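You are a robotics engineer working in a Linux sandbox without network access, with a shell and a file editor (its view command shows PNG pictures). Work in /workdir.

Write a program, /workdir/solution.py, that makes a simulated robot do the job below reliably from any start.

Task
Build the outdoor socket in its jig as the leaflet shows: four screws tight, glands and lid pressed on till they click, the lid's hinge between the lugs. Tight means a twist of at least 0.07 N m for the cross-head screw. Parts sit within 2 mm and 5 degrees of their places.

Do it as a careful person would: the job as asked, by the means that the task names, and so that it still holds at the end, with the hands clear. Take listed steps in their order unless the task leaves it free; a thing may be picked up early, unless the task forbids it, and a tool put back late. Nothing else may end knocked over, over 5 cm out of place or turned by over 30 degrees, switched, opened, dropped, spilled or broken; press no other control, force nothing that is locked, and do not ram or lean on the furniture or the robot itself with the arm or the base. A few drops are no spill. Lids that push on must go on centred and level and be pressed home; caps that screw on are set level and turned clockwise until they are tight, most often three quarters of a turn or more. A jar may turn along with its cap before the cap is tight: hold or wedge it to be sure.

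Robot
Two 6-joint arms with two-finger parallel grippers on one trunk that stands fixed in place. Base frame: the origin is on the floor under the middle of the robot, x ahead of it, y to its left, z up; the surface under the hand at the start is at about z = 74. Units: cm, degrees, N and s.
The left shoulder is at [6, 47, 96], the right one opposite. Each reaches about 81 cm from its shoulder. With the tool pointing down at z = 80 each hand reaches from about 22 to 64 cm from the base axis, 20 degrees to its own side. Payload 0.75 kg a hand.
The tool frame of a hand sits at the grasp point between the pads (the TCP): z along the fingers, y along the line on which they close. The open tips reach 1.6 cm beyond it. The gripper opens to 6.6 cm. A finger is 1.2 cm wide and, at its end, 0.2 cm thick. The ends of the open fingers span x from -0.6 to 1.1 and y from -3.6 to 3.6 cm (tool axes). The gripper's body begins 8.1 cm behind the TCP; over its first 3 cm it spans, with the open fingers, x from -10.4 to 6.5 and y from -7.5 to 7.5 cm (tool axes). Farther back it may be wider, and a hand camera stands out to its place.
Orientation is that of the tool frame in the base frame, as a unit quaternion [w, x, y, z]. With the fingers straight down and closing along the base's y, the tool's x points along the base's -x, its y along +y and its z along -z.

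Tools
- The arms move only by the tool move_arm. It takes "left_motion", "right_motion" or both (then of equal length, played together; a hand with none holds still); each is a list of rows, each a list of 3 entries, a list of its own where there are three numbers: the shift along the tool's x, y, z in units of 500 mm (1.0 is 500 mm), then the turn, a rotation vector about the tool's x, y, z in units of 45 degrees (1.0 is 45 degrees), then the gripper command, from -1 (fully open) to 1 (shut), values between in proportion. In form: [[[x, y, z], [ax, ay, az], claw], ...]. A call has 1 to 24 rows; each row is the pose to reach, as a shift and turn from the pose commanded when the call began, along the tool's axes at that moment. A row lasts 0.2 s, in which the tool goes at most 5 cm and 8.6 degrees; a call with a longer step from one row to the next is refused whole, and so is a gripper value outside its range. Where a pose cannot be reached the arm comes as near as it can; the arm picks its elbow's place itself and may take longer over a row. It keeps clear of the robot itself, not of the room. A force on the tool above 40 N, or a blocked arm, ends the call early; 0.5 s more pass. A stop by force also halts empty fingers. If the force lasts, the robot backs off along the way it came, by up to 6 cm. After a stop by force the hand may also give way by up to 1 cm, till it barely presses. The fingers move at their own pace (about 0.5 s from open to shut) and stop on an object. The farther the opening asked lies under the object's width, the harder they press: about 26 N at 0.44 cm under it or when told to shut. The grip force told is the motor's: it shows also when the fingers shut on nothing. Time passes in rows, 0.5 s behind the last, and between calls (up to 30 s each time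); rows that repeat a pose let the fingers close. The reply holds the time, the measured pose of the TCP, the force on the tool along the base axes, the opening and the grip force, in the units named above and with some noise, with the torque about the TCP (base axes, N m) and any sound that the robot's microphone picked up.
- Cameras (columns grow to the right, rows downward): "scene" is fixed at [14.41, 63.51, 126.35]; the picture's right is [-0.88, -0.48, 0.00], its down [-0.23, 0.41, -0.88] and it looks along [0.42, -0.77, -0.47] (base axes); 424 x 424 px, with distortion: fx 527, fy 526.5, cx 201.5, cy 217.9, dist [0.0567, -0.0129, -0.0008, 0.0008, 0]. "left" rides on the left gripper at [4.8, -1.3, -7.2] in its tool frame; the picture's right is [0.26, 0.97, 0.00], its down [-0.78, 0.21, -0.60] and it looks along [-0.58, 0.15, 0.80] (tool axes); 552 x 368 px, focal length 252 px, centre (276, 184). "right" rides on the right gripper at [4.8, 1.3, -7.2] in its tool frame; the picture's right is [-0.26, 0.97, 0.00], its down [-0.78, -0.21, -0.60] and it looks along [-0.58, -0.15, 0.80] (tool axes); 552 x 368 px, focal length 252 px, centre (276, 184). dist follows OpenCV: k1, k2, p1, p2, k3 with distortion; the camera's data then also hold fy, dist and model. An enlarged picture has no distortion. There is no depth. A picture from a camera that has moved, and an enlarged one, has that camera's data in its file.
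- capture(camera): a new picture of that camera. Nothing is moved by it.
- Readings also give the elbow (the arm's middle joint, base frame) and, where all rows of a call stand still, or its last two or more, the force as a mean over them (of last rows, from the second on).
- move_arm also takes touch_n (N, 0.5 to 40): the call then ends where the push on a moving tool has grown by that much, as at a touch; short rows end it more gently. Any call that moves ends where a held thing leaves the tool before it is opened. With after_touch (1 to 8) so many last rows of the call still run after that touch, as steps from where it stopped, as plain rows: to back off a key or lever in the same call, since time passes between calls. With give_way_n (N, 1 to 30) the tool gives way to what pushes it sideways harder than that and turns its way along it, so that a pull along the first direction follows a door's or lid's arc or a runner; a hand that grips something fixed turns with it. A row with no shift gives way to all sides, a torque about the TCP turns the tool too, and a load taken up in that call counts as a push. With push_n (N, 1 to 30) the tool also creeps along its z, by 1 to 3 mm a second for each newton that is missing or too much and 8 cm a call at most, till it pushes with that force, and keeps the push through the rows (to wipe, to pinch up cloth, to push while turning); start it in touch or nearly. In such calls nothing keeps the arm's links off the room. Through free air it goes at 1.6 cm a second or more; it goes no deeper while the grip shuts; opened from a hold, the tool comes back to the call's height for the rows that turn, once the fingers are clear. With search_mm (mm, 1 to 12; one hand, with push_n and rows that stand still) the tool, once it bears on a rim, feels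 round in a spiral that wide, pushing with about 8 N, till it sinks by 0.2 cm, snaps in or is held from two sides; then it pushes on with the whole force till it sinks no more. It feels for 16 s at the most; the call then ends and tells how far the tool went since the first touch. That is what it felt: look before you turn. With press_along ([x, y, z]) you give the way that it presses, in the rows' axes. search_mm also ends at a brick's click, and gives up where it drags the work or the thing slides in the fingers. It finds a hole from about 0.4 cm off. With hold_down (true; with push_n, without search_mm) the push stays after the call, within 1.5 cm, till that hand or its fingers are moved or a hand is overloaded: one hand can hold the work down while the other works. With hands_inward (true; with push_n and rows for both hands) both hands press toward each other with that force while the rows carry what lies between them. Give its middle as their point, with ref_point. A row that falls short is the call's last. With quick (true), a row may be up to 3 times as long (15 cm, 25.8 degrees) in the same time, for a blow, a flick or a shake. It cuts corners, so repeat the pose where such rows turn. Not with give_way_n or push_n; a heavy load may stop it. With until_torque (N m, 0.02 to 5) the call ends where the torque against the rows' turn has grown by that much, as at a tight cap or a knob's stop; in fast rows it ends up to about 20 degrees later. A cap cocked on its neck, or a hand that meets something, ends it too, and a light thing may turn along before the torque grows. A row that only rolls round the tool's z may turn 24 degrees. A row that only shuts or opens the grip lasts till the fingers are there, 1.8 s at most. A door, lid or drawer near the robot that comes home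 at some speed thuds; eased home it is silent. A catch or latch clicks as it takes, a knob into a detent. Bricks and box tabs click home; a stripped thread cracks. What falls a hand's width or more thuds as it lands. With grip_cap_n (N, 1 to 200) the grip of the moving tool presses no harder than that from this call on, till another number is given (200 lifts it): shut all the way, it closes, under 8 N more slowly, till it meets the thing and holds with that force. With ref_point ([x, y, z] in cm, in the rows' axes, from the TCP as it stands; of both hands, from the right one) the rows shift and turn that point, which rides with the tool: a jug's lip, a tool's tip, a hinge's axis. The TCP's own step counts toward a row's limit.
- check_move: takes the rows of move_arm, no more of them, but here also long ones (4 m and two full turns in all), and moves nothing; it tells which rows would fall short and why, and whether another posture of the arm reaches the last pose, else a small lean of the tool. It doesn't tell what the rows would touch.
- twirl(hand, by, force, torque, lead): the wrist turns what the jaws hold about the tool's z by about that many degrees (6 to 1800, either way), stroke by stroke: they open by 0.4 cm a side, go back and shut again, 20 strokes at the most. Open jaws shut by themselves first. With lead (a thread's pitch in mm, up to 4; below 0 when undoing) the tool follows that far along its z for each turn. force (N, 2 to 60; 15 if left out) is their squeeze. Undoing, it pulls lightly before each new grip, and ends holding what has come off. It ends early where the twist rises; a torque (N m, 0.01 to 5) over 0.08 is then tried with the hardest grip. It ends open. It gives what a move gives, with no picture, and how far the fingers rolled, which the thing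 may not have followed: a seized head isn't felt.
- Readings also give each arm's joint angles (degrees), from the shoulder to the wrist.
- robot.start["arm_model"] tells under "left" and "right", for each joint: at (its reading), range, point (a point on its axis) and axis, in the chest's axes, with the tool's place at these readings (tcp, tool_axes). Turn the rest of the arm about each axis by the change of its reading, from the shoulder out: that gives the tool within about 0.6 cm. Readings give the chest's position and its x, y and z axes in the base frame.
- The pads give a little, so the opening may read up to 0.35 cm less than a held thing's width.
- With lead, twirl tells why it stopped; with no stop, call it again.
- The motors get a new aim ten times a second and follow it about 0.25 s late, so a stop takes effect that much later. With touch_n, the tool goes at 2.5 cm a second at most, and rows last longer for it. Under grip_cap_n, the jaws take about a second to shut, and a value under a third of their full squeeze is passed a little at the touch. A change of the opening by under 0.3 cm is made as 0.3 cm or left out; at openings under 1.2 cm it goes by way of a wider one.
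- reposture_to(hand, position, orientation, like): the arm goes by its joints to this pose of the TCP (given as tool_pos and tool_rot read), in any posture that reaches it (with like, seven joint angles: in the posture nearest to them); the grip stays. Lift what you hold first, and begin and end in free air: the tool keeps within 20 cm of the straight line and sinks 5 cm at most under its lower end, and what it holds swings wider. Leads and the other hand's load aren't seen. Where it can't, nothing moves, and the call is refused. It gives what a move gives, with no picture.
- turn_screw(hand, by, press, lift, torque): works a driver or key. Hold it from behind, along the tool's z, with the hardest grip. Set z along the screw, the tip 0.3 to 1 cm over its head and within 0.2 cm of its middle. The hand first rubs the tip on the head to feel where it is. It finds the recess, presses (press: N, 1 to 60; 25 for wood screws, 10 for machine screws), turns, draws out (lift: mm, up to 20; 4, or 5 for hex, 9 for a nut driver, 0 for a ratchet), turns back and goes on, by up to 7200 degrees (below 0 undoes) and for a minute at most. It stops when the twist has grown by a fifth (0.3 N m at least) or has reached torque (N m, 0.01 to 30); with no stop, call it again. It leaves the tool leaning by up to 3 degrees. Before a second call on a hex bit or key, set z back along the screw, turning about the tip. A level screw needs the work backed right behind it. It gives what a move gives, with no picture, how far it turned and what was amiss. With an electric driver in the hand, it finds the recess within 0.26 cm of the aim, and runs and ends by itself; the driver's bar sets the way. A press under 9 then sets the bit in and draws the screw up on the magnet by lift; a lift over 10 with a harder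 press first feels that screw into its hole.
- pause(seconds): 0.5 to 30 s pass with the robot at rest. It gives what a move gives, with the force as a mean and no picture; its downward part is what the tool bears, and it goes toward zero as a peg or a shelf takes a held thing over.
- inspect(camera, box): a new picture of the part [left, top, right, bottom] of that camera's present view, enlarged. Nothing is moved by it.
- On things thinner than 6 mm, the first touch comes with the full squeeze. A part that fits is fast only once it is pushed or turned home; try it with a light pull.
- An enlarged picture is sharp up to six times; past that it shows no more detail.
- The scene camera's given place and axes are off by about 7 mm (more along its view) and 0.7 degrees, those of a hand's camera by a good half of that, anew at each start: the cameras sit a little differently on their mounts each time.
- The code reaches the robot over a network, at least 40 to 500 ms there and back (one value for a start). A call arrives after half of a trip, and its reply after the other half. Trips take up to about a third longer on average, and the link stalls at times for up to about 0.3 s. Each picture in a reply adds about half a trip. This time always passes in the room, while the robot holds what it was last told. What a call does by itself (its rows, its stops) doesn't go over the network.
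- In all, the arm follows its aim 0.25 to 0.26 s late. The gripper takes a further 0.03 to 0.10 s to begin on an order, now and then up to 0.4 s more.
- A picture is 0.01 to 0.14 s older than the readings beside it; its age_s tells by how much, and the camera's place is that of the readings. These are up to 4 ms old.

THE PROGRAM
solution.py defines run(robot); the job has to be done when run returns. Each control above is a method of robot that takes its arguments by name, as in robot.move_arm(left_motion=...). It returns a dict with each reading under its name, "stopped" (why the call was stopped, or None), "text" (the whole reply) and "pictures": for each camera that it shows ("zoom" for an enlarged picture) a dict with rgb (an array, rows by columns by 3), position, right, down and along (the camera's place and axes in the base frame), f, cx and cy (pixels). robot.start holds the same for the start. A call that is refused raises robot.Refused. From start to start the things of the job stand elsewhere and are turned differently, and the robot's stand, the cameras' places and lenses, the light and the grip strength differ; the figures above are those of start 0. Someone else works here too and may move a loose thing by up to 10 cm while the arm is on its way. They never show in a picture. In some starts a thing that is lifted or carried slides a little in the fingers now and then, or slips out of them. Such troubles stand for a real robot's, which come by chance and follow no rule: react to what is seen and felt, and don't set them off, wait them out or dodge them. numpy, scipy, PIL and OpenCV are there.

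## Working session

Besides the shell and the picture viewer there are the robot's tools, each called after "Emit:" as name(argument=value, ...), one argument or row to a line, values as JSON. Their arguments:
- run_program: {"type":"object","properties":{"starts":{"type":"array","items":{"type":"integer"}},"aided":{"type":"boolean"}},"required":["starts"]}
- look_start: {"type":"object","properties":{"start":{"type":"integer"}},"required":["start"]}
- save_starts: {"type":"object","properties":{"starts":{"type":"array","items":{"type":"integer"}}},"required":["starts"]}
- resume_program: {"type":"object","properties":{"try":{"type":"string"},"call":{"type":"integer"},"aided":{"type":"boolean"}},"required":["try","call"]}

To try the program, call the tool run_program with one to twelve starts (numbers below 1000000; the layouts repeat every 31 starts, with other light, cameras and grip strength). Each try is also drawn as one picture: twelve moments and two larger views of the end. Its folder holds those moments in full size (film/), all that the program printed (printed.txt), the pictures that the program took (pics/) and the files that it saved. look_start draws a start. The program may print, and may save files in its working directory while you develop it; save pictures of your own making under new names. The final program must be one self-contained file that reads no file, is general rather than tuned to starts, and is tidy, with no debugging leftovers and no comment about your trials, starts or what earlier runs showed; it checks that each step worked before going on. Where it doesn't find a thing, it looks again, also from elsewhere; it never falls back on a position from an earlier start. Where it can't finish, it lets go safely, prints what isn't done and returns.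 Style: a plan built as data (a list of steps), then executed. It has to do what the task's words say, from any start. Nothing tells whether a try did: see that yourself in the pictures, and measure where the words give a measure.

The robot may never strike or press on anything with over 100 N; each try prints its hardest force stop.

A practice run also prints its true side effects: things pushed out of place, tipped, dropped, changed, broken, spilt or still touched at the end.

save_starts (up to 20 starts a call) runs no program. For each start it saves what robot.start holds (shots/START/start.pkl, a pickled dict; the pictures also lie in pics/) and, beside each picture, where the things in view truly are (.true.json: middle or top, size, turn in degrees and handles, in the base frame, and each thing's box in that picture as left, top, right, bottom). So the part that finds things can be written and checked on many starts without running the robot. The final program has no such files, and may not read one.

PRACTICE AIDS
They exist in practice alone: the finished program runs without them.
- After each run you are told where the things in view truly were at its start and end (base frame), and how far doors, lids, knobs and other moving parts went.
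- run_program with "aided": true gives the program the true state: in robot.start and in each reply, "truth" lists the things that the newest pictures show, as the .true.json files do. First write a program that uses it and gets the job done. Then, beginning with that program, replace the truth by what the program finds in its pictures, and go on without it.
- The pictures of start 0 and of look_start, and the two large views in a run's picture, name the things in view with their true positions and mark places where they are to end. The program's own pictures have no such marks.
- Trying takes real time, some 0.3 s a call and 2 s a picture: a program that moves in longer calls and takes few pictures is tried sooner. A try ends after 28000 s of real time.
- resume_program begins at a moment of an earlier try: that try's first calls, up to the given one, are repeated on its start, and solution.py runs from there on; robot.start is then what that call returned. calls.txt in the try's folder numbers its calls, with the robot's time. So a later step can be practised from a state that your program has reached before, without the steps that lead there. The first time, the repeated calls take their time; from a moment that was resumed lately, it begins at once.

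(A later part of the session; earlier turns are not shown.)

View /tmp/a.png

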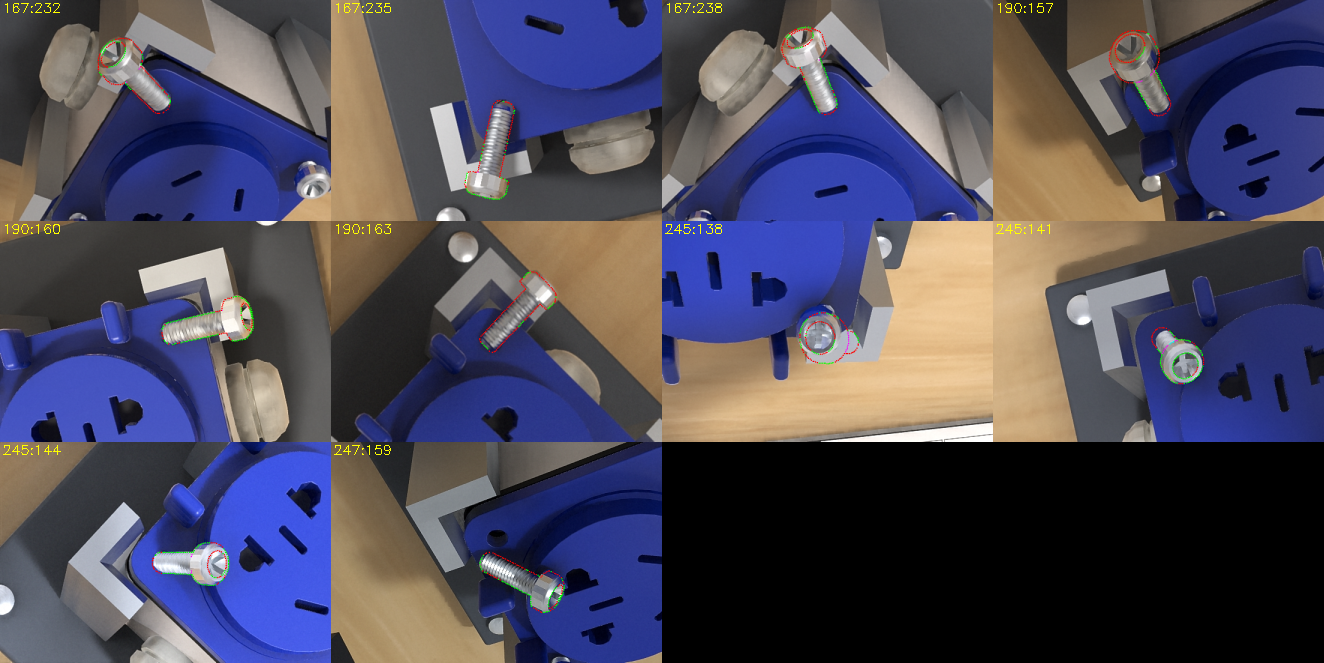

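```bash
cd /workdir; wc -l src/*.py; cat src/85_job.py
```

```text
    97 src/10_geom.py
   144 src/20_shape.py
   232 src/30_vision.py
   142 src/40_parts.py
   361 src/50_arm.py
   374 src/60_cell.py
   360 src/70_eyes.py
   214 src/80_hands.py
   139 src/83_driver.py
   435 src/85_job.py
    21 src/88_plan.py
    22 src/90_run.py
  2541 total

# ---------------------------------------------------------------- the job

# Strokes to and fro across a hole.
SEEKING = np.vstack([[0, 0], ring(0.18, 5)[[0, 2, 4, 1, 3]], ring(0.35, 7)[[0, 3, 6, 2, 5, 1, 4]]])
# Places along the foot of the terminal strip where it may be pushed, each with the direction that it faces.
SHOVES = [(s * np.array(p), s * out) for s in (-1, 1)
          for p, out in (((1.7, 0, 0), X), ((-1.1, 0.8, 0), Y), ((0, 0.8, 0), Y), ((1.1, 0.8, 0), Y))]


class Job(Driving):
    """The steps of the leaflet."""

    errand = None
    retried = False
    shoves = 0

    def calibrate_cameras(self):
        for arm in self.arms:
            self.calibrate(arm)

    def calibrate_arms(self):
        """Finds the jig and looks at it from several places."""
        self.search([self.jig])
        for side, position, heading, lean in LOOKOUTS:
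            arm, T = getattr(self, side), pose(position, pointing(heading, lean))
            if self.in_view(arm, self.jig, T) > 0.7 and blur(arm.doubt(self.jig.T, arm.solve(T))) > 0.2:
                self.travel(arm, T)
                self.locate(arm, self.jig)

    def survey(self):
        self.search(self.things[:8])

    def fetch(self, part, aside=False, goals=()):
        """Gets a part into a hand that can take it to its seat or a goal, or else puts it `aside`.

        Gives the arm, the grip and the pose to bring it to.
        """
        self.stow_driver()
        arm = self.holder(part)
        self.retried = bool(arm) and not self.retried
        if arm:
            self.travel(arm, arm.lifted)
            self.regard(arm, 0.3, 4)
            if not self.retried:
                self.put_down(arm)
                if not arm.held and part.T is not None:
                    part.lose()
        for _ in range(14):
            if not self.holder(part):
                self.search([self.carrier(part)])
                self.errand = self.plan(part, aside, goals)
                if not self.errand and goals:
                    break
                if not self.errand:
                    self.make_way(part)
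                    continue
                if not self.pick(self.errand[0], part, self.errand[1]):
                    continue
            arm, grip, goal, last = self.errand
            if not last:
                self.set_down(arm, grip, goal)
            if last or aside:
                return arm, grip, goal
        raise Trouble('could not get hold of the ' + part.name)

    def make_way(self, part):
        """Puts aside what keeps the hands from a part or its seat, or else rakes the part out of its corner."""
        for other in (self.strip, self.gasket, self.insert, self.lid):
            if other is not part and other.T is not None and not other.fixed:
                T, other.T = other.T, None
                helps = self.plan(part)
                other.T = T
                if helps and self.plan(other, True):
                    self.fetch(other, True)
                    return
        seats = part.alike(self.jig.T @ part.seat)
        if self.carrier(part) is not part or not self.choices(part, part.grips, seats, True):
            raise Trouble('there is no way to bring the %s to its place' % part.name)
        if part in self.screws and part.losses < 2:            # it is easily mistaken: look again first
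            part.lose()
            raise Trouble('no hand gets at ' + part.name)
        self.rake(part)
        self.stow_driver()

    def sight_jig(self, arm, goal):
        """Unless the arm is known well in that posture, corrects it from one nearby in which the jig shows well."""
        def merit(T):
            q = arm.solve(T, goal, spare=1)
            if q is None or self.room(self.balls(arm, q, arm.width), self.placed()) < 1.5:
                return -np.inf
            return min(self.in_view(arm, self.jig, T), 0.6) - 0.006 * arm.apart(q, goal)

        shifts = itertools.product((-8, -4, -2, 0, 2, 4), range(-8, 9, 4), (0, 3, 7))
        views = [pose(shift) @ arm.tool(goal) for shift in shifts]
        for T in sorted(views, key=merit, reverse=True)[:4]:
            print('  doubt %.2f' % blur(arm.doubt(self.jig.T, goal)))  # DEV
            if blur(arm.doubt(self.jig.T, goal)) > 0.16 and merit(T) > -np.inf:
                self.travel(arm, arm.solve(T, goal))
                if not self.locate(arm, self.jig):
                    arm.forget()

    def check_grip(self, arm, T):
        """Makes sure that the held part has not turned so far in the grip that the hand would meet something at T."""
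        q = arm.solve(T, arm.q)
        if q is not None and arm.held is not self.driver:
            balls = self.balls(arm, q, arm.width, False)
            if self.room(balls[balls[:, 3] > 0], self.placed()) < -0.7:
                self.retried = True
                raise Trouble('the %s has turned in the fingers' % arm.held.name)

    def line_up(self, arm, seat, height, reference, within=0.08):
        """Brings the held part to rest on the axis of its seat, that far from it."""
        part, way, place = arm.held, -seat[:3, 2], inv(reference.T) @ seat
        for attempt in range(6):
            self.regard(arm)
            if not self.locate(arm, reference) and reference is not self.bore and blur(arm.doubt(seat)) > 0.2:
                raise Trouble('the %s does not show' % reference.name)
            T, point = reference.T @ place @ pose(Z * height) @ inv(arm.grip), apply(arm.grip, Z * part.shape.low[2])
            print('  line up', arm.off(T, point).round(2), rotvec(arm.T @ inv(T)).round(1))  # DEV
            self.check_grip(arm, T)
            square = norm(rotvec(arm.T @ inv(T))) < 1.2 + attempt / 5
            if square and arm.near(T, way, point, within * 1.2 + attempt ** 2 / 100, 0.25):
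                return T, point
            arm.settle(T, way, point, within * (1 + attempt / 4))
        raise Trouble('the %s cannot be lined up' % part.name)

    def bring(self, part):
        """Fetches a part and holds it before its seat."""
        arm, grip, seat = self.fetch(part)
        poses = [seat @ pose(Z * height) @ inv(arm.grip) for height in (part.lift, grip.drop)]
        self.check_grip(arm, poses[1])
        way = arm.through(poses)
        if way is not None:
            self.sight_jig(arm, way[0])
        self.travel(arm, *poses)
        return arm, grip, seat

    def leave(self, arm, grip, seat, away=4.0):
        """Lets go of a part at its seat and backs off."""
        part = self.release(arm, grip.loose)
        part.T, part.fixed = seat, True
        arm.go(pose(seat[:3, 2] * away) @ arm.T, step=0.6, rest=2)
        arm.jaws(OPEN)

    def sits(self, arm, part, seat):
        """Looks whether a part lies in its seat, and notes where it is.  None if it does not show."""
        if not self.locate(arm, self.jig):
            return None
        pic = self.snap(arm, apply(part.T, part.shape.points), 1.0)
        reach, prior = (0.6, spread(0.3, 0.3, 6, 4)) if part.period else (0.2, spread(0.3, 0.02, 4, 4))
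        fit, enough = self.match(arm, pic, part, [part.T], reach, prior), min(part.sure, 0.55)
        if fit.score < enough and part in self.screws:         # it may have stuck higher up in its hole
            fit, enough = self.match(arm, pic, part, [pose(Z * 0.8) @ seat], 0.4, spread(0.3, 0.1, 6, 6)), 0.55
        if fit.score < enough or fit.count < 60:
            return None
        seen = arm.T @ arm.camera @ fit.T
        sight = (seen - arm.T @ arm.camera)[:3, 3]
        misjudged = np.clip((seat - seen)[:3, 3] @ unit(sight), *np.array([-0.0008, 0.0008]) * (sight @ sight))
        off = untwist(inv(seat) @ pose(misjudged * unit(sight)) @ seen)
        print('  misfit', part.name, off)  # DEV
        part.fixed = all(np.less([norm(off[:2]), abs(off[2]), norm(off[3:])], part.misfit))
        part.T, part.askew = seat if part.fixed else seen, not part.fixed
        return part.fixed

    def verify(self, part):
        """Makes sure that a part lies in its seat; in doubt, from other sides too.  The strip need only be near it."""
        seat, seen = part.T, False
        for arm, q in [(self.errand[0], None), *self.viewpoints(part.middle, 18)]:
            if q is not None:
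                self.travel(arm, q)
            seen |= self.sits(arm, part, seat) is not None
            if seen and (part.fixed or part is self.strip):
                return
        if not seen:
            part.lose(fallen=True)
        raise Trouble('the %s does not sit right' % part.name)

    def fit(self, part, seat_it):
        """Brings a part, seats it in its own way and makes sure of it.  The jig is then known by the big ones too."""
        if not part.fixed:
            seat_it(*self.bring(part))
        self.verify(part)
        if part in (self.box, self.gasket, self.insert):
            self.jig.hold(self.jig.holds + [(part, inv(self.jig.T) @ part.T)])

    @staticmethod
    def work_in(arm, seat, point, depth, step=0.2):
        """Brings the held part along its seat's axis to `depth` of it, wriggling it where it catches."""
        T, way, strokes, arm.heard = seat @ inv(arm.grip), -seat[:3, 2], SEEKING @ seat[:3, :2].T, ''
        for _ in range(3):
            short = arm.feel(T, way, 0.3, point, 4, step)
            aim = max(short - 0.6, 0)
            if short > depth and not arm.wriggle(pose(-way * aim) @ T, way, point, strokes, max(depth - aim, 0.3), 3):
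                break
            if -arm.off(T, point) @ way < depth:
                return
        arm.go(pose(-way * arm.held.lift) @ T, step=0.4)
        raise Trouble('the %s does not go in' % arm.held.name)

    def press_home(self, arm, way, point, forces):
        """Pushes ever harder till there is a click."""
        T = arm.T
        for force in forces:
            arm.push([way * force * k for k in (0.7, 0.85, 1)], point, T)
            print('   press', force, arm.off(T, point).round(2), arm.force.round(1))  # DEV
            if 'snap' in arm.heard:
                break
        arm.push([way * force * k for k in (0.6, 0.3, 0)], point, arm.T)
        return 'snap' in arm.heard

    def poke(self, arm, spot):
        """Presses down on a spot under the hand with the shut fingers till there is a click."""
        point = min((TIP + X * x for x in (-0.48, 0.48)), key=lambda p: apply(arm.T, p)[2])
        T = pose(spot - apply(arm.T, point)) @ arm.T
        arm.jaws(0)
        arm.settle(pose(Z * 0.9) @ T, point=point, within=0.15)
        arm.feel(T, -Z, 0.3, point)
        clicked = self.press_home(arm, -Z, point, (10, 15, 20, 25, 30, 34))
        arm.go(pose(Z * 4) @ T, step=0.6, rest=2)
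        arm.jaws(OPEN)
        return clicked

    def seat_box(self, arm, grip, seat):
        _, point = self.line_up(arm, seat, 5.9, self.jig, 0.1)
        self.work_in(arm, seat, point, 0.4, step=0.4)
        self.leave(arm, grip, seat)

    def lay_strip(self, arm, grip, seat):
        """Lets the strip go over its pocket: lower down the fingers have no room to open."""
        self.line_up(arm, seat, 4.0, self.jig, 0.12)
        self.line_up(arm, seat, grip.drop, self.jig, 0.04)
        self.leave(arm, grip, seat, 5.0)

    def strip_astray(self):
        """How far the strip is turned from its seat if it is in the box, as it is if it shows nowhere; else None."""
        strip, seat = self.strip, self.jig.T @ self.strip.seat
        if self.holder(strip) or not self.box.fixed:
            return None
        with contextlib.suppress(Trouble):
            self.search([strip])
        if strip.T is None:
            return 180
        if norm((strip.middle - seat[:3, 3])[:2]) < 3:
            return min(norm(rotvec(inv(T) @ strip.T)) for T in strip.alike(seat))
        return None

    def empty_box(self):
        """Takes the box out of the jig and tips the strip out of it, low over the table."""
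        box, strip = self.box, self.strip
        self.detach(box)
        box.fixed, self.shoves = False, 0
        strip.T, strip.last_seen, strip.fallen, strip.losses = None, box.middle, True, 0
        tipped = [pose(Z * 2.5) @ box.resting(128 * axis) for axis in (X, Y)]
        try:
            arm, _, T = self.fetch(box, goals=[T for relay in self.relays(box, tipped) for T in box.alike(relay)])
            tool = T @ inv(arm.grip)
            self.travel(arm, pose(Z * 3) @ tool, tool)
            arm.go(tool, rest=8)
            strip.T = flat(*apply(T, Z * BOX_HEIGHT)[:2], TABLE)
            arm.go(pose(Z * 3) @ tool)
        finally:
            if self.holder(box):
                self.put_down(self.holder(box))
        strip.lose()

    def place_strip(self):
        """Gets the strip into its pocket.  If it has come to lie in the box the wrong way, it is first tipped out."""
        astray = self.strip_astray()
        if astray is not None and (astray > 40 or self.shoves > 20):
            self.empty_box()
            astray = None
        if self.box not in dict(self.jig.holds):
            self.fit(self.box, self.seat_box)
        if astray is None:
            self.fit(self.strip, self.lay_strip)
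        if not self.strip.fixed:
            self.nudge_strip()

    def nudge_strip(self):
        """Pushes the strip, which has caught on the rim of its pocket, with the driver's bit till it drops in."""
        def tool(tip, z):
            return pose(apply(seat, np.r_[np.clip(tip[:2], -2.25, 2.25), z]), upright) @ inv(arm.grip)

        strip = self.strip
        seat = min(strip.alike(self.jig.T @ strip.seat), key=lambda T: norm(rotvec(inv(T) @ strip.T)))
        arm = self.holder(self.driver) or self.take_driver()
        upright, _ = self.stance(arm, seat[:3, 3])
        self.travel(arm, tool(X, 7.5))
        for k in range(12):
            self.regard(arm)
            if self.sits(arm, strip, seat):
                break
            self.shoves += 1
            now = inv(seat) @ strip.T
            spot, out = max(SHOVES, key=lambda s: (apply(now, s[0]) - s[0]) @ (s[1] * (1, 1.6, 0) + 0.5 * Z))
            over = max((apply(now, spot) - spot) @ out, 0)
            touch = apply(now, spot + Z) + 0.28 * out
            start, end = touch + 0.3 * out, touch - (over + 0.06 + 0.01 * k) * out
            print('  shove', spot, 'over %.2f' % over, start.round(2), end.round(2))  # DEV
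            tip = arm.grip[:3, 3]
            arm.go(tool(start, 3.2), rest=2)
            arm.settle(tool(start, 2.3), point=tip, within=0.1)
            arm.go(tool(start, 0.75), step=0.3, rest=2)
            print('   down', arm.off(tool(start, 0.75), tip).round(2), arm.force)  # DEV
            arm.go(tool(end, 0.75), step=0.08, rest=2)
            print('   end', arm.off(tool(end, 0.75), tip).round(2), arm.force)  # DEV
            arm.go(tool(start, 0.9), step=0.2)
            arm.go(tool(start, 3.2), step=0.5, rest=2)
        arm.go(tool(X, 3.2))
        arm.go(tool(X, 7.5), rest=2)
        if not strip.fixed:
            raise Trouble('the terminal strip does not drop into its pocket')

    def press_in(self, gland):
        if gland.fixed:
            return
        arm, grip, seat = self.bring(gland)
        _, point = self.line_up(arm, seat, 1.2, self.jig, 0.06)
        self.work_in(arm, seat, point, 0.6)
        if not self.press_home(arm, -seat[:3, 2], point, (10, 14, 18, 22, 26)):
            arm.go(seat @ pose(Z * gland.lift) @ inv(arm.grip), step=0.4)
            raise Trouble('the %s did not click' % gland.name)
        self.leave(arm, grip, seat, gland.lift)

    def seat_gasket(self, arm, grip, seat):
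        self.line_up(arm, seat, 1.3, self.jig, 0.12)
        self.line_up(arm, seat, grip.drop, self.jig, 0.06)
        self.leave(arm, grip, seat)

    def seat_insert(self, arm, grip, seat):
        self.line_up(arm, seat, 3.5, self.jig, 0.2)
        _, point = self.line_up(arm, seat, 2.0, self.jig, 0.05)
        self.work_in(arm, seat, point, 0.9)
        self.leave(arm, grip, seat)

    def seat_screw(self, arm, grip, seat):
        """A screw pivots easily in the fingers: its tip is only rubbed sideways, and lifted to go ahead or back."""
        self.hole.T = pose(seat[:3, 3] - Z * 0.8)
        self.locate(arm, self.jig)
        self.locate(arm, self.hole, 0.15)
        for ahead in (0.04, 0.04, 0.14, -0.06, 0.22, -0.14):
            aim = self.hole.T[:3, 3] + ahead * unit(arm.T[:3, 2] * (1, 1, 0)) + 0.8 * Z
            above, point = self.line_up(arm, pose(aim, seat), 1.5, self.hole, 0.04)
            T = pose(-Z * 1.5) @ above
            short = arm.feel(T, -Z, 0.0, point, force=2.0, step=0.25)
            if short > 0.9 and arm.wriggle(pose(Z * 0.72) @ T, -Z, point, np.outer((0, -0.2, 0.2), T[:3, 1]), 0.18, 2):
                short = arm.feel(T, -Z, 0.0, point, force=2.0, step=0.25)
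            sunk = short < 0.38 or short < 0.9 and arm.wriggle(T, -Z, point, at_height(0.8 * SEEKING[:6], 0), 0.3, 2)
            swung = max(self.regard_screw(arm), angle_between(arm.grip[:3, 2], grip.T[2, :3])) > 30
            if sunk and not swung:
                self.leave(arm, grip, seat)
                return
            arm.go(pose(Z * 0.3) @ above, step=0.4)
            if swung:
                self.retried = True
                break
        raise Trouble('%s does not go into its hole' % arm.held.name)

    def drive(self, screw):
        """Runs a screw in till the driver's clutch clicks."""
        arm = self.holder(self.driver) or self.take_driver()
        hole = apply(self.jig.T, screw.seat[:3, 3])
        head, _ = self.stance(arm, hole)
        self.travel(arm, pose(Z * 2) @ head @ inv(arm.grip))
        if self.locate(arm, self.jig) and self.locate(arm, screw, 0.2):
            head[:2, 3] += np.clip(screw.T[:3, 3] - hole, -0.08, 0.08)[:2]
        _, tip = self.line_up(arm, head, 0.6, self.jig, 0.15)
        T = head @ inv(arm.grip)
        for _ in range(4):
            arm.settle(pose(-Z * 0.1) @ T, point=tip, within=0.08, depth=0.15)
            arm.feel(T, -Z, 1.0, tip, force=1.5)
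            if arm.near(T, Z, tip, 0.2, 1.0):
                break
        arm.heard, forces = '', np.linspace(2, 12, 5)
        for _ in range(8):
            arm.push([-Z * force for force in forces], tip, pose(Z * arm.off(T, tip)[2]) @ T, rest=10)
            forces = [12]
            if 'click' in arm.heard:
                break
        sunk = arm.near(pose(-Z * 0.8) @ T, Z, tip, 0.3, 0.25)
        print('   drive', arm.off(T, tip), arm.force)  # DEV
        arm.push([-Z * 6, -Z * 2], tip)
        unwound = arm.T @ arm.grip @ turned(Z * 3) @ inv(arm.grip)
        arm.go(unwound, step=0.3, rest=2)
        arm.go(pose(Z * 1.8) @ unwound, step=0.25, rest=2)
        if 'click' not in arm.heard or not sunk:
            raise Trouble('%s did not run in tight' % screw.name)
        screw.T = pose(hole - Z * 0.43)

    def stow_driver(self):
        arm = self.holder(self.driver)
        if not arm:
            return
        self.bore.T = self.block.T
        mouth, _ = self.stance(arm, self.bore.T[:3, 3], -Z * BORE_DEPTH, yaw_of(self.block.T) + np.arange(-15, 16, 3))
        for aside in (0, 1.5, -1.5, 3):
            self.travel(arm, mouth @ pose((abs(aside), aside, 2.5)) @ inv(arm.grip))
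            self.regard(arm)
            if self.locate(arm, self.bore, 1.2):
                break
        else:
            raise Trouble('the hole in the tool block does not show')
        _, tip = self.line_up(arm, pose(self.bore.T[:3, 3], mouth), 0.8, self.bore, 0.12)
        self.work_in(arm, pose(self.bore.T[:3, 3] - Z * BORE_DEPTH, mouth), tip, 0.9, step=0.4)
        arm.sag -= arm.give(arm.q, -Z * DRIVER_WEIGHT, TIP)
        arm.push([np.zeros(3)])
        self.release(arm, OPEN)
        self.driver.T = pose(self.bore.T[:3, 3] - Z * BORE_DEPTH, levelled(self.driver.T))
        self.driver.askew = True
        arm.go(arm.T @ pose(-Z * 7), rest=2)

    def seat_lid(self, arm, grip, seat):
        self.line_up(arm, seat, 1.8, self.jig, 0.15)
        _, point = self.line_up(arm, seat, 0.9, self.jig, 0.05)
        self.work_in(arm, seat, point, 0.37)
        self.leave(arm, grip, seat)
        self.lid.fixed = False
        if 'snap' not in arm.heard and not self.poke(arm, apply(seat, Z * 0.95)):
            raise Trouble('the lid did not click')
        self.lid.fixed = True

    def clear_hands(self):
        for arm in self.arms:
            self.park(arm)

    def give_up(self):
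        """Puts down what the hands hold and takes them clear."""
        for arm in self.arms:
            with contextlib.suppress(Trouble, self.robot.Refused):
                if arm.held is self.driver:
                    self.stow_driver()
                elif arm.held:
                    self.put_down(arm)
                self.park(arm)
```

```bash
cd /workdir; cat src/70_eyes.py
```

```text
# ---------------------------------------------------------------- looking

# Where a hand goes to look over the bench: side, TCP, heading and lean.
LOOKOUTS = [('right', (33, -12, 105), 0, 0), ('right', (36, -27, 106), 0, 0), ('left', (33, 12, 105), 0, 0),
            ('left', (38, 25, 104), 0, 0), ('right', (42, -8, 103), 10, 8), ('left', (46, 12, 103), -10, 8),
            ('right', (26, -14, 106), 0, -10), ('left', (25, 20, 106), 0, -10), ('left', (34, 4, 102), -30, 10),
            ('right', (34, -4, 102), 35, 10), ('right', (32, -24, 105), -25, 5), ('left', (34, 26, 104), 25, 5)]
# How a hand is held to look at one spot: its lean, and its being flipped.
STARES = [(23, True), (35, True), (10, True), (0, False), (15, False), (30, False)]
# The materials against which a thing of each colour still stands out.
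CONTRASTS = {'white': ('slate', 'brown', 'blue'), 'blue': ('slate', 'brown', 'white', 'steel'),
             'dark': ('white',), 'brown': ()}


def colour_masks(rgb, table):
    """Which pixels are blue, white, dark or brown beside the table's wood."""
    c = np.log(rgb + 8)
    c -= np.median(c[table], 0)
    cool, light, green = c[..., 2] - c[..., 0], c[..., 1], c[..., 2] - c[..., 1]
    blue = (cool > 1.0) & (green > 0.55)
    return {'blue': blue, 'white': (cool > 0.22) & (light > -0.55) & ~blue,
            'dark': (cool > 0) & (light < -0.55) & ~blue,
            'brown': (light < -0.5) & (c[..., 0] - light > 0.03) & (cool < 0.45)}


class Eyes(Bench):
    """Finds the things in the pictures of the hands' cameras."""

    def calibrate(self, arm):
        """Finds how the camera sits on the hand from the fingers' outline, against the brightest that was behind it."""
        data = dict(self.robot.start['pictures'][arm.side])
        for k, (_, position, heading, lean) in enumerate(look for look in LOOKOUTS if look[0] == arm.side):
            self.travel(arm, pose(position, pointing(heading, lean)))
            data['rgb'] = np.maximum(data['rgb'], self.snap(arm).rgb)
            fit = refine(Picture(data), make_fingers(OPEN), inv(arm.camera), prior=spread(0.6, 1.0, 0.6, 0.6),
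                         widths=(14, 10, 7, 4, 2, 1, 0.8), spacing=2)
            print('  calib', arm.side, fit.score, untwist(inv(arm.camera) @ inv(fit.T)))  # DEV
            if fit.score > 0.95 - 0.04 * k and norm(rotvec(fit.T @ arm.camera)) < 2:
                arm.camera = inv(fit.T)
                return
        raise Trouble('the %s fingers do not show clearly' % arm.side)

    def snap(self, arm, points=None, margin=0.5):
        """A new picture, enlarged on these points."""
        box = np.r_[0, 0, arm.lens.size]
        if points is not None:
            C = apply(inv(arm.T @ arm.camera), points)
            u = np.clip(arm.lens.pixels(C), 0, arm.lens.size)
            half = (u.max(0) - u.min(0)) / 2 + margin * arm.lens.f / max(C[:, 2].mean(), 3)
            half = np.clip((half / arm.lens.size).max(), 1 / 12, 0.5) * arm.lens.size
            middle = np.clip((u.max(0) + u.min(0)) / 2, half, arm.lens.size - half)
            box = np.r_[middle - half, middle + half]
        return Picture(self.robot.inspect(camera=arm.side, box=[int(round(v)) for v in box])['pictures']['zoom'])

    def around(self, arm, thing, T):
        """The shapes that may hide a thing at T or lie behind it, in the camera's frame."""
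        view = inv(arm.T @ arm.camera)
        shapes = [(make_fingers(round(arm.width, 2)), inv(arm.camera))]
        sight = apply(view @ T, thing.shape.centre)
        things = [(t, t.T) for t in self.placed(*(t for t, _ in thing.holds))]
        for t, place in things + [(a.held, a.T @ a.grip) for a in self.arms if a.held]:
            centre = apply(view @ place, t.shape.centre)
            spans = np.degrees(t.radius / norm(centre) + thing.radius / norm(sight))
            if t is not thing and angle_between(centre, sight) < 1.2 * spans:
                shapes.append((t.shape, view @ place))
        return shapes

    def match(self, arm, pic, thing, guesses, reach, prior):
        """The pose within `reach` of one of the guesses that suits the picture best, in the camera's frame."""
        view = inv(arm.T @ arm.camera)
        scale = pic.f / max(apply(view @ guesses[0], thing.shape.centre)[2], 3)
        grain = float(np.clip(0.03 * thing.radius * scale, 1, 6))
        fine = max(0.028 * scale, 1.2)
        others = self.around(arm, thing, guesses[0])
        look = LYING_SCREW if thing.shape is SCREW and abs(guesses[0][2, 2]) < 0.5 else thing.look
        starts = [(view @ T, view @ T) for T in guesses]
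        width = max(0.6 * reach * scale, 2)
        if width > 2.5 * grain or len(guesses) > 3:
            starts = sweep(pic, look, [T for T, _ in starts], reach * scale, others, grain, keep=3)
            width = 2.2 * grain
        widths = np.geomspace(width, max(0.6 * grain, 1), 3)
        fits = [(refine(pic, look, T, others, prior, mean, widths), mean) for T, mean in starts]
        if not fits:
            return Fit(view @ guesses[0])
        best, mean = max(fits, key=lambda f: f[0].score * f[0].count / (f[0].count + 15))
        best = refine(pic, look, best.T, others, prior, mean, (max(0.35 * grain, fine), fine), spacing=3)
        if len(guesses) > 1 and best.score > 0.4:
            quarters = [best.T @ turned(Z * a) for a in range(0, thing.period, 90)]
            best = max([refine(pic, look, T, others, prior, T, (2 * fine, fine), 3) for T in quarters],
                       key=lambda f: f.evidence, default=best)
        whole = pic.pixels(apply(best.T, thing.spots))
        hidden = cast(others, pic.rays(whole))[0] < apply(best.T, thing.shape.centre)[2] - thing.radius
        best.shown, best.merit = np.mean(pic.holds(whole) & ~hidden), best.evidence / (thing.radius * scale)
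        return best

    @staticmethod
    def play(thing, slack, turn):
        """Covariance of a thing's pose, if it may have slid by `slack` and turned by `turn`."""
        sway = 0.1 if thing.fixed else 6 if thing.askew else 1
        return inv(spread(slack / 2 + 0.01, 0.04 * sway, 0.4 * sway, turn / 2 + 0.05, thing.up))

    def anchor(self, arm, thing, fit):
        """Corrects the arm by what is known of a thing's pose, and a loose thing's pose by the arm.

        Gives False if a fixed thing is seen where it cannot be.
        """
        seen, noise = arm.camera @ fit.T, inv(fit.info + 1e-4 * np.eye(6))
        now, eye = arm.T @ seen, (arm.T @ arm.camera)[:3, 3]
        if not thing.period:                   # screws and holes are too small to show their distance but roughly
            open_height = (thing.fallen or thing.askew) and not (thing.fixed or thing.tumbled) and norm(seen[:3, 3]) < 8
            height = now[2, 3] if open_height and abs(now[2, 3] - thing.T[2, 3]) > 0.3 else thing.T[2, 3]
            place = eye + (now[:3, 3] - eye) * (height - eye[2]) / (now[2, 3] - eye[2])
            thing.put(pose(place, levelled(now, thing.up) if thing.tumbled else thing.T))
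            return True
        if thing.fixed:
            agrees = arm.correct(seen, noise, thing.T, self.play(thing, 0, 0)) is not None
            if not agrees:
                arm.forget()
            return agrees
        known = levelled(pose(np.r_[now[:2, 3], thing.T[2, 3]], now), thing.up)
        likeliest = arm.correct(seen, noise, known, self.play(thing, 40, 100))
        thing.put(now if likeliest is None else likeliest)
        return True

    def locate(self, arm, thing, slack=0.0, turn=0.0):
        """Looks at a thing that should lie within `slack` cm and `turn` degrees of where it is thought to."""
        arm.age()
        doubt = arm.doubt(thing.T)
        reach = 3 * blur(doubt) + slack
        pic = self.snap(arm, apply(thing.T, thing.look.points), reach + 0.2)
        yaws = np.arange(-(turn // 8), turn // 8 + 1) * 8 if thing.period or thing.tumbled else [0]
        prior = inv(3 * doubt + self.play(thing, slack, turn))
        if thing.tumbled and not thing.period:
            prior += spread(np.inf, 0.05, np.inf, np.inf, thing.up)
        fit = self.match(arm, pic, thing, thing.spun(thing.T, yaws), reach, prior)
        enough = min(0.36 + 0.08 * reach + (not thing.fixed), thing.sure)
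        return fit.score >= enough and fit.count >= 35 and self.anchor(arm, thing, fit)

    def regard(self, arm, slack=0.1, turn=1.0):
        """Looks how the part lies in the fingers."""
        thing, T = arm.held, arm.T @ arm.grip
        pic = self.snap(arm, apply(T, thing.focus), 0.7)
        fit = self.match(arm, pic, thing, [T], 2 * slack, spread(slack, slack, turn, turn))
        if fit.score < SURE + 0.05:
            moved = self.match(arm, pic, thing, [T], 0.8, spread(0.4, 0.4, 8, 8))
            between_fingers = abs(apply(arm.camera @ moved.T @ inv(arm.grip), TIP)[1]) < 0.25
            if between_fingers and moved.evidence > fit.evidence + 0.08 * fit.count:
                fit = moved
        found = fit.score > SURE and fit.count > 40
        if found:
            arm.grip = arm.camera @ fit.T
        return found

    def regard_screw(self, arm):
        """Looks whether the held screw has swung about its head.  Gives its angle to the vertical."""
        screw, T = arm.held, arm.T @ arm.grip
        head = apply(T, -0.2 * Z)
        swings = [pose(head, rot(arm.T[:3, 1] * angle)) @ pose(-head) @ T for angle in range(-90, 91, 15)]
        pic = self.snap(arm, np.vstack([apply(swung, screw.spots) for swung in swings]))
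        fit = max((self.match(arm, pic, screw, [swung], 0.25, spread(0.12, 0.12, 6, 6)) for swung in swings),
                  key=lambda f: f.evidence)
        print('  swing %.2f n%d ev %.0f tilt %.0f' % (fit.score, fit.count, fit.evidence, angle_between((arm.T @ arm.camera @ fit.T)[:3, 2], Z)))  # DEV
        if fit.score > SURE:
            arm.grip = arm.camera @ fit.T
        return angle_between((arm.T @ arm.grip)[:3, 2], Z)

    def ground(self, places, thing):
        """The height at which a thing would come to lie at each of these places."""
        eye = np.array([45, 0, 1000.0])
        below = [(t.shape, pose(-eye) @ t.T) for t in (self.jig, self.stand, self.block, self.box, self.insert)
                 if t in self.placed(thing)]
        return eye[2] + (TABLE - eye[2]) * np.minimum(cast(below, at_height(places, TABLE) - eye)[0], 1)

    def spots(self, arm, pic, thing):
        """Places on the bench where the picture has a patch of the thing's colour and size."""
        view, cell = inv(arm.T @ arm.camera), 0.5
        grid = np.stack(np.meshgrid(np.arange(20, BACK, cell), np.arange(-60, 60, cell), indexing='ij'), -1)

        def pixels(z):
            return pic.pixels(apply(view, np.dstack([grid, np.broadcast_to(z, grid.shape[:2])])))

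        rays = pic.rays(np.mgrid[2:pic.size[1]:4, 2:pic.size[0]:4].reshape(2, -1).T[:, ::-1])
        _, material, owner = cast([(make_fingers(round(arm.width, 2)), inv(arm.camera))] +
                                  [(t.shape, view @ t.T) for t in self.placed(thing) if t.colour], rays)
        hidden = (owner >= 0) & ~np.isin(material, [MATERIAL[m] for m in CONTRASTS[thing.colour] if thing.fallen])
        hidden = cv2.dilate(hidden.reshape((pic.size[1] + 1) // 4, -1).astype(np.uint8), np.ones((3, 3)))
        hidden = cv2.resize(hidden, tuple(pic.size), interpolation=cv2.INTER_NEAREST) > 0
        u = pixels(TABLE)
        u = u[pic.holds(u)].astype(int)
        u = u[~hidden[u[:, 1], u[:, 0]]]
        if len(u) < 50:
            return []
        mask = colour_masks(pic.smooth, (u[:, 1], u[:, 0]))[thing.colour] & ~hidden
        if thing.fallen:
            body, base = apply(thing.rests[0], thing.shape.points), self.ground(grid.reshape(-1, 2), thing)
        else:
            body, base = thing.shape.solids[0].points, np.full(grid.size // 2, thing.height)
        base = base.reshape(grid.shape[:2])
        u = pixels(base + body[:, 2].mean()).astype(np.float32)
        top = cv2.remap(mask.astype(np.float32), u[..., 0], u[..., 1], cv2.INTER_LINEAR)
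        size = np.sqrt(np.prod(np.ptp(body[:, :2], axis=0))) / cell
        top = cv2.morphologyEx(top, cv2.MORPH_CLOSE, np.ones((int(min(size, 10)) | 1,) * 2), borderValue=0)
        patch = cv2.GaussianBlur(top, (0, 0), 0.35 * size) - 0.8 * cv2.GaussianBlur(top, (0, 0), 0.9 * size)
        if thing.fallen:
            patch /= 1 + (norm(grid - thing.last_seen[:2], axis=2) / 25) ** 2
        found = []
        while len(found) < 5 and patch.max() > (0.05 if thing.fallen else 0.09):
            best = np.unravel_index(patch.argmax(), patch.shape)
            patch[norm(grid - grid[best], axis=2) < max(size * cell, 2)] = 0
            found.append(flat(*grid[best], base[best]))
        return found

    def likely(self, arm, pic, thing):
        """Poses at which a wide picture may show the thing, the best first."""
        fits = [self.match(arm, pic, thing, thing.facings(T, 12), 1 + 0.4 * thing.radius, spread(3, 1.5, 3, 10))
                for T in self.spots(arm, pic, thing)]
        fits = sorted((f for f in fits if f.shown > 0.6 and f.score > 0.4), key=lambda f: -f.score)
        return [arm.T @ arm.camera @ f.T for f in fits[:2]]

    def discover(self, arm, pic, thing):
        """Looks for a thing in a wide picture, and makes sure of it in an enlarged one."""
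        for T in self.likely(arm, pic, thing):
            close = self.snap(arm, apply(T, thing.shape.points), 1.2)
            prior = inv(3 * arm.doubt(T) + inv(spread(3, 3, 1, 10)))
            fit = self.match(arm, close, thing, thing.facings(T, 10), 1.0, prior)
            seen = arm.T @ arm.camera @ fit.T
            upright = angle_between(seen[:3, 2], Z) < 10 and abs(seen[2, 3] - thing.height) < 3.5
            if fit.score > SURE and fit.shown > 0.6 and upright:
                fit.T = fit.T @ turned(Z * (wrap(yaw_of(seen), thing.period) - yaw_of(seen)))
                thing.T = pose(Z * thing.height)
                if thing is self.jig:
                    self.square_up(arm, fit)
                else:
                    self.anchor(arm, thing, fit)
                return

    def leaning(self, arm, pic, thing, poses, reach):
        """The best fit for a thing that hangs askew on something, and so lies higher than in one of these poses."""
        def askew(T):
            middle = apply(T, thing.shape.centre)
            sight = middle - (arm.T @ arm.camera)[:3, 3]
            return [pose(middle + sight / sight[2] * 0.4 * thing.radius, rot(np.r_[tilt, 0])) @ pose(-middle) @ F
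                    for tilt in np.vstack([ring(15, 6), ring(32, 10)]) for F in thing.facings(T, 18)]

        prior = spread(2, 2, 12, 12)
        fit = max((self.match(arm, pic, thing, askew(T), reach, prior) for T in poses), key=lambda f: f.evidence)
        if thing is not self.box:
            return fit
        seen, centre = arm.T @ arm.camera @ fit.T, thing.shape.centre          # its outline is nearly that of a cube
        sides = [seen @ pose(centre, R) @ pose(-centre) for R in Rotation.create_group('O').as_matrix()]
        return max([fit, *(self.match(arm, pic, thing, [T], 0.6, prior) for T in sides)], key=lambda f: f.evidence)

    def lying(self, arm, thing, spot, rests):
        """Looks how a thing lies near a spot.  Gives the best fit, and its rest among these unless it is askew."""
        def clear(fit):
            return fit.evidence > 0.42 * fit.count and fit.shown > 0.6 and fit.merit > 1.2 * thing.clarity

        reach = 1 + 0.3 * thing.radius
        pic = self.snap(arm, apply(spot, prism(ring(thing.radius, 8), 0, thing.radius)), reach)
        fits = [(self.match(arm, pic, thing, thing.facings(spot @ rest, 12), reach,
                            spread(2, thing.radius ** 2 / 20, 1.5, 10, rest[2, :3])), rest) for rest in rests]
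        fit, rest = max(fits, key=lambda f: f[0].evidence)
        beside = self.room(np.array([[*spot[:2, 3], TABLE + 1, 0]]), self.placed(), False) < 0.8 * thing.radius
        if (beside or thing.losses > 2) and not clear(fit):
            askew = self.leaning(arm, pic, thing, [spot @ rest for rest in rests], reach)
            if clear(askew) and askew.evidence > fit.evidence + 0.05 * askew.count:
                return askew, None
        return fit, rest

    def recover(self, arm, pic, thing):
        """Looks for a part that may have fallen on any of its sides, on top of something or into its seat.

        If it does not show well enough, gives the place that is worth a better look, if any.
        """
        def middle(fit):
            return apply(arm.T @ arm.camera @ fit.T, thing.shape.centre)

        seat, thing.askew = self.jig.T @ thing.seat, True
        spots = [(spot, thing.rests + thing.sunk) for spot in self.spots(arm, pic, thing)]
        mouth = pose(seat[:3, 3] + 0.6 * seat[:3, 2] * (1, 1, 0))
        if norm((seat[:3, 3] - thing.last_seen)[:2]) < 10:
            spots.insert(1, (mouth, [pose(R=seat)]))
        best, rest = Fit(np.eye(4)), None
        for spot, rests in spots:
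            fit, found = self.lying(arm, thing, spot, rests)
            twin = any(t.shape is thing.shape and norm(t.middle - middle(fit)) < 0.7 * thing.radius
                       for t in self.placed())
            if fit.merit > best.merit and not twin:
                best, rest = fit, None if spot is mouth else found
            if best.merit > 2 * thing.clarity:
                break
        if best.merit < 1.2 * thing.sure or best.shown < 0.6:
            return middle(best) if best.merit > 0.5 * thing.sure else None
        thing.T = seen = arm.T @ arm.camera @ best.T
        if rest is not None:
            rest = max(thing.alike(rest), key=lambda alike: alike[2, :3] @ seen[2, :3])
            floors = TABLE, *self.ground(thing.middle[None, :2], thing)
            height = min(floors, key=lambda z: abs(z + rest[2, 3] - seen[2, 3]))
            thing.T = pose(Z * height) @ rest
            self.anchor(arm, thing, best)
        return None

    def viewpoints(self, point, distance):
        """Arms with postures from which their cameras look down on a point from different sides, the steepest first."""
        found, best = [], []
        for arm, (lean, flipped), heading in itertools.product(self.arms, STARES, range(-60, 91, 30)):
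            R = pointing(heading * arm.sign, lean) @ rot(Z * 180 * flipped)
            sight = R @ arm.camera[:3, :3] @ unit(np.array([0, -0.25, 1]))
            q = arm.solve(pose(point - distance * sight - R @ arm.camera[:3, 3], R), spare=5)
            if q is not None and not arm.held and self.room(self.balls(arm, q, OPEN), self.placed()) > 2.5:
                found.append((angle_between(sight, -Z) + 0.1 * arm.apart(q, arm.q), sight, arm, q))
        for view in sorted(found, key=lambda f: f[0]):
            if all(angle_between(view[1], other[1]) > 20 for other in best):
                best.append(view)
        return [view[2:] for view in best[:2]]

    def search(self, things):
        """Looks for these things from one place after another, first where they were last, till all are found."""
        def lost():
            return [t for t in things if t.T is None]

        places = [t.last_seen for t in lost() if t.last_seen is not None]
        views = [view for place in places for view in self.viewpoints(place, 26)]
        views += [(getattr(self, side), pose(position, pointing(heading, lean)))
                  for side, position, heading, lean in LOOKOUTS]
        while views and lost():
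            arm, view = views.pop(0)
            if not arm.held and arm.claw > -1:
                self.open_hand(arm, OPEN)
            self.travel(arm, view)
            arm.age()
            if self.jig.fixed and self.in_view(arm, self.jig, arm.T) > 0.45:
                self.locate(arm, self.jig)
            pic = self.snap(arm)
            for thing in (t for t in things if t.T is None):
                hint = (self.recover if thing.fallen else self.discover)(arm, pic, thing)
                if hint is not None and len(places) < 5 and all(norm(hint - place) > 4 for place in places[1:]):
                    places.append(hint)
                    views[:0] = self.viewpoints(hint, 19)
        for thing in lost():
            thing.fallen = bool(thing.rests) and thing.last_seen is not None
            thing.losses += 1
        if lost():
            raise Trouble('could not find the ' + ', the '.join(t.name for t in lost()))

    def square_up(self, arm, fit):
        """Takes the jig, which is bolted square to the bench, as the measure of all places and directions."""
        seen, self.jig.fixed = arm.camera @ fit.T, True
        square = flat(*(arm.T @ seen)[:2, 3], PLATE)
        found = arm.correct(seen, inv(fit.info), square, self.play(self.jig, 40, 0), np.inf)
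        self.jig.T = flat(*found[:2, 3], PLATE)

    @staticmethod
    def in_view(arm, thing, tool):
        """The share of a thing that the camera sees past the fingers and what they hold, with the tool at that pose."""
        points = apply(inv(tool @ arm.camera) @ thing.T, thing.spots)
        shapes = [(make_fingers(round(arm.width, 2)), inv(arm.camera))]
        shapes += [(arm.held.shape, inv(arm.camera) @ arm.grip)] if arm.held else []
        return np.mean(arm.lens.holds(arm.lens.pixels(points)) & (cast(shapes, points)[2] < 0))
```

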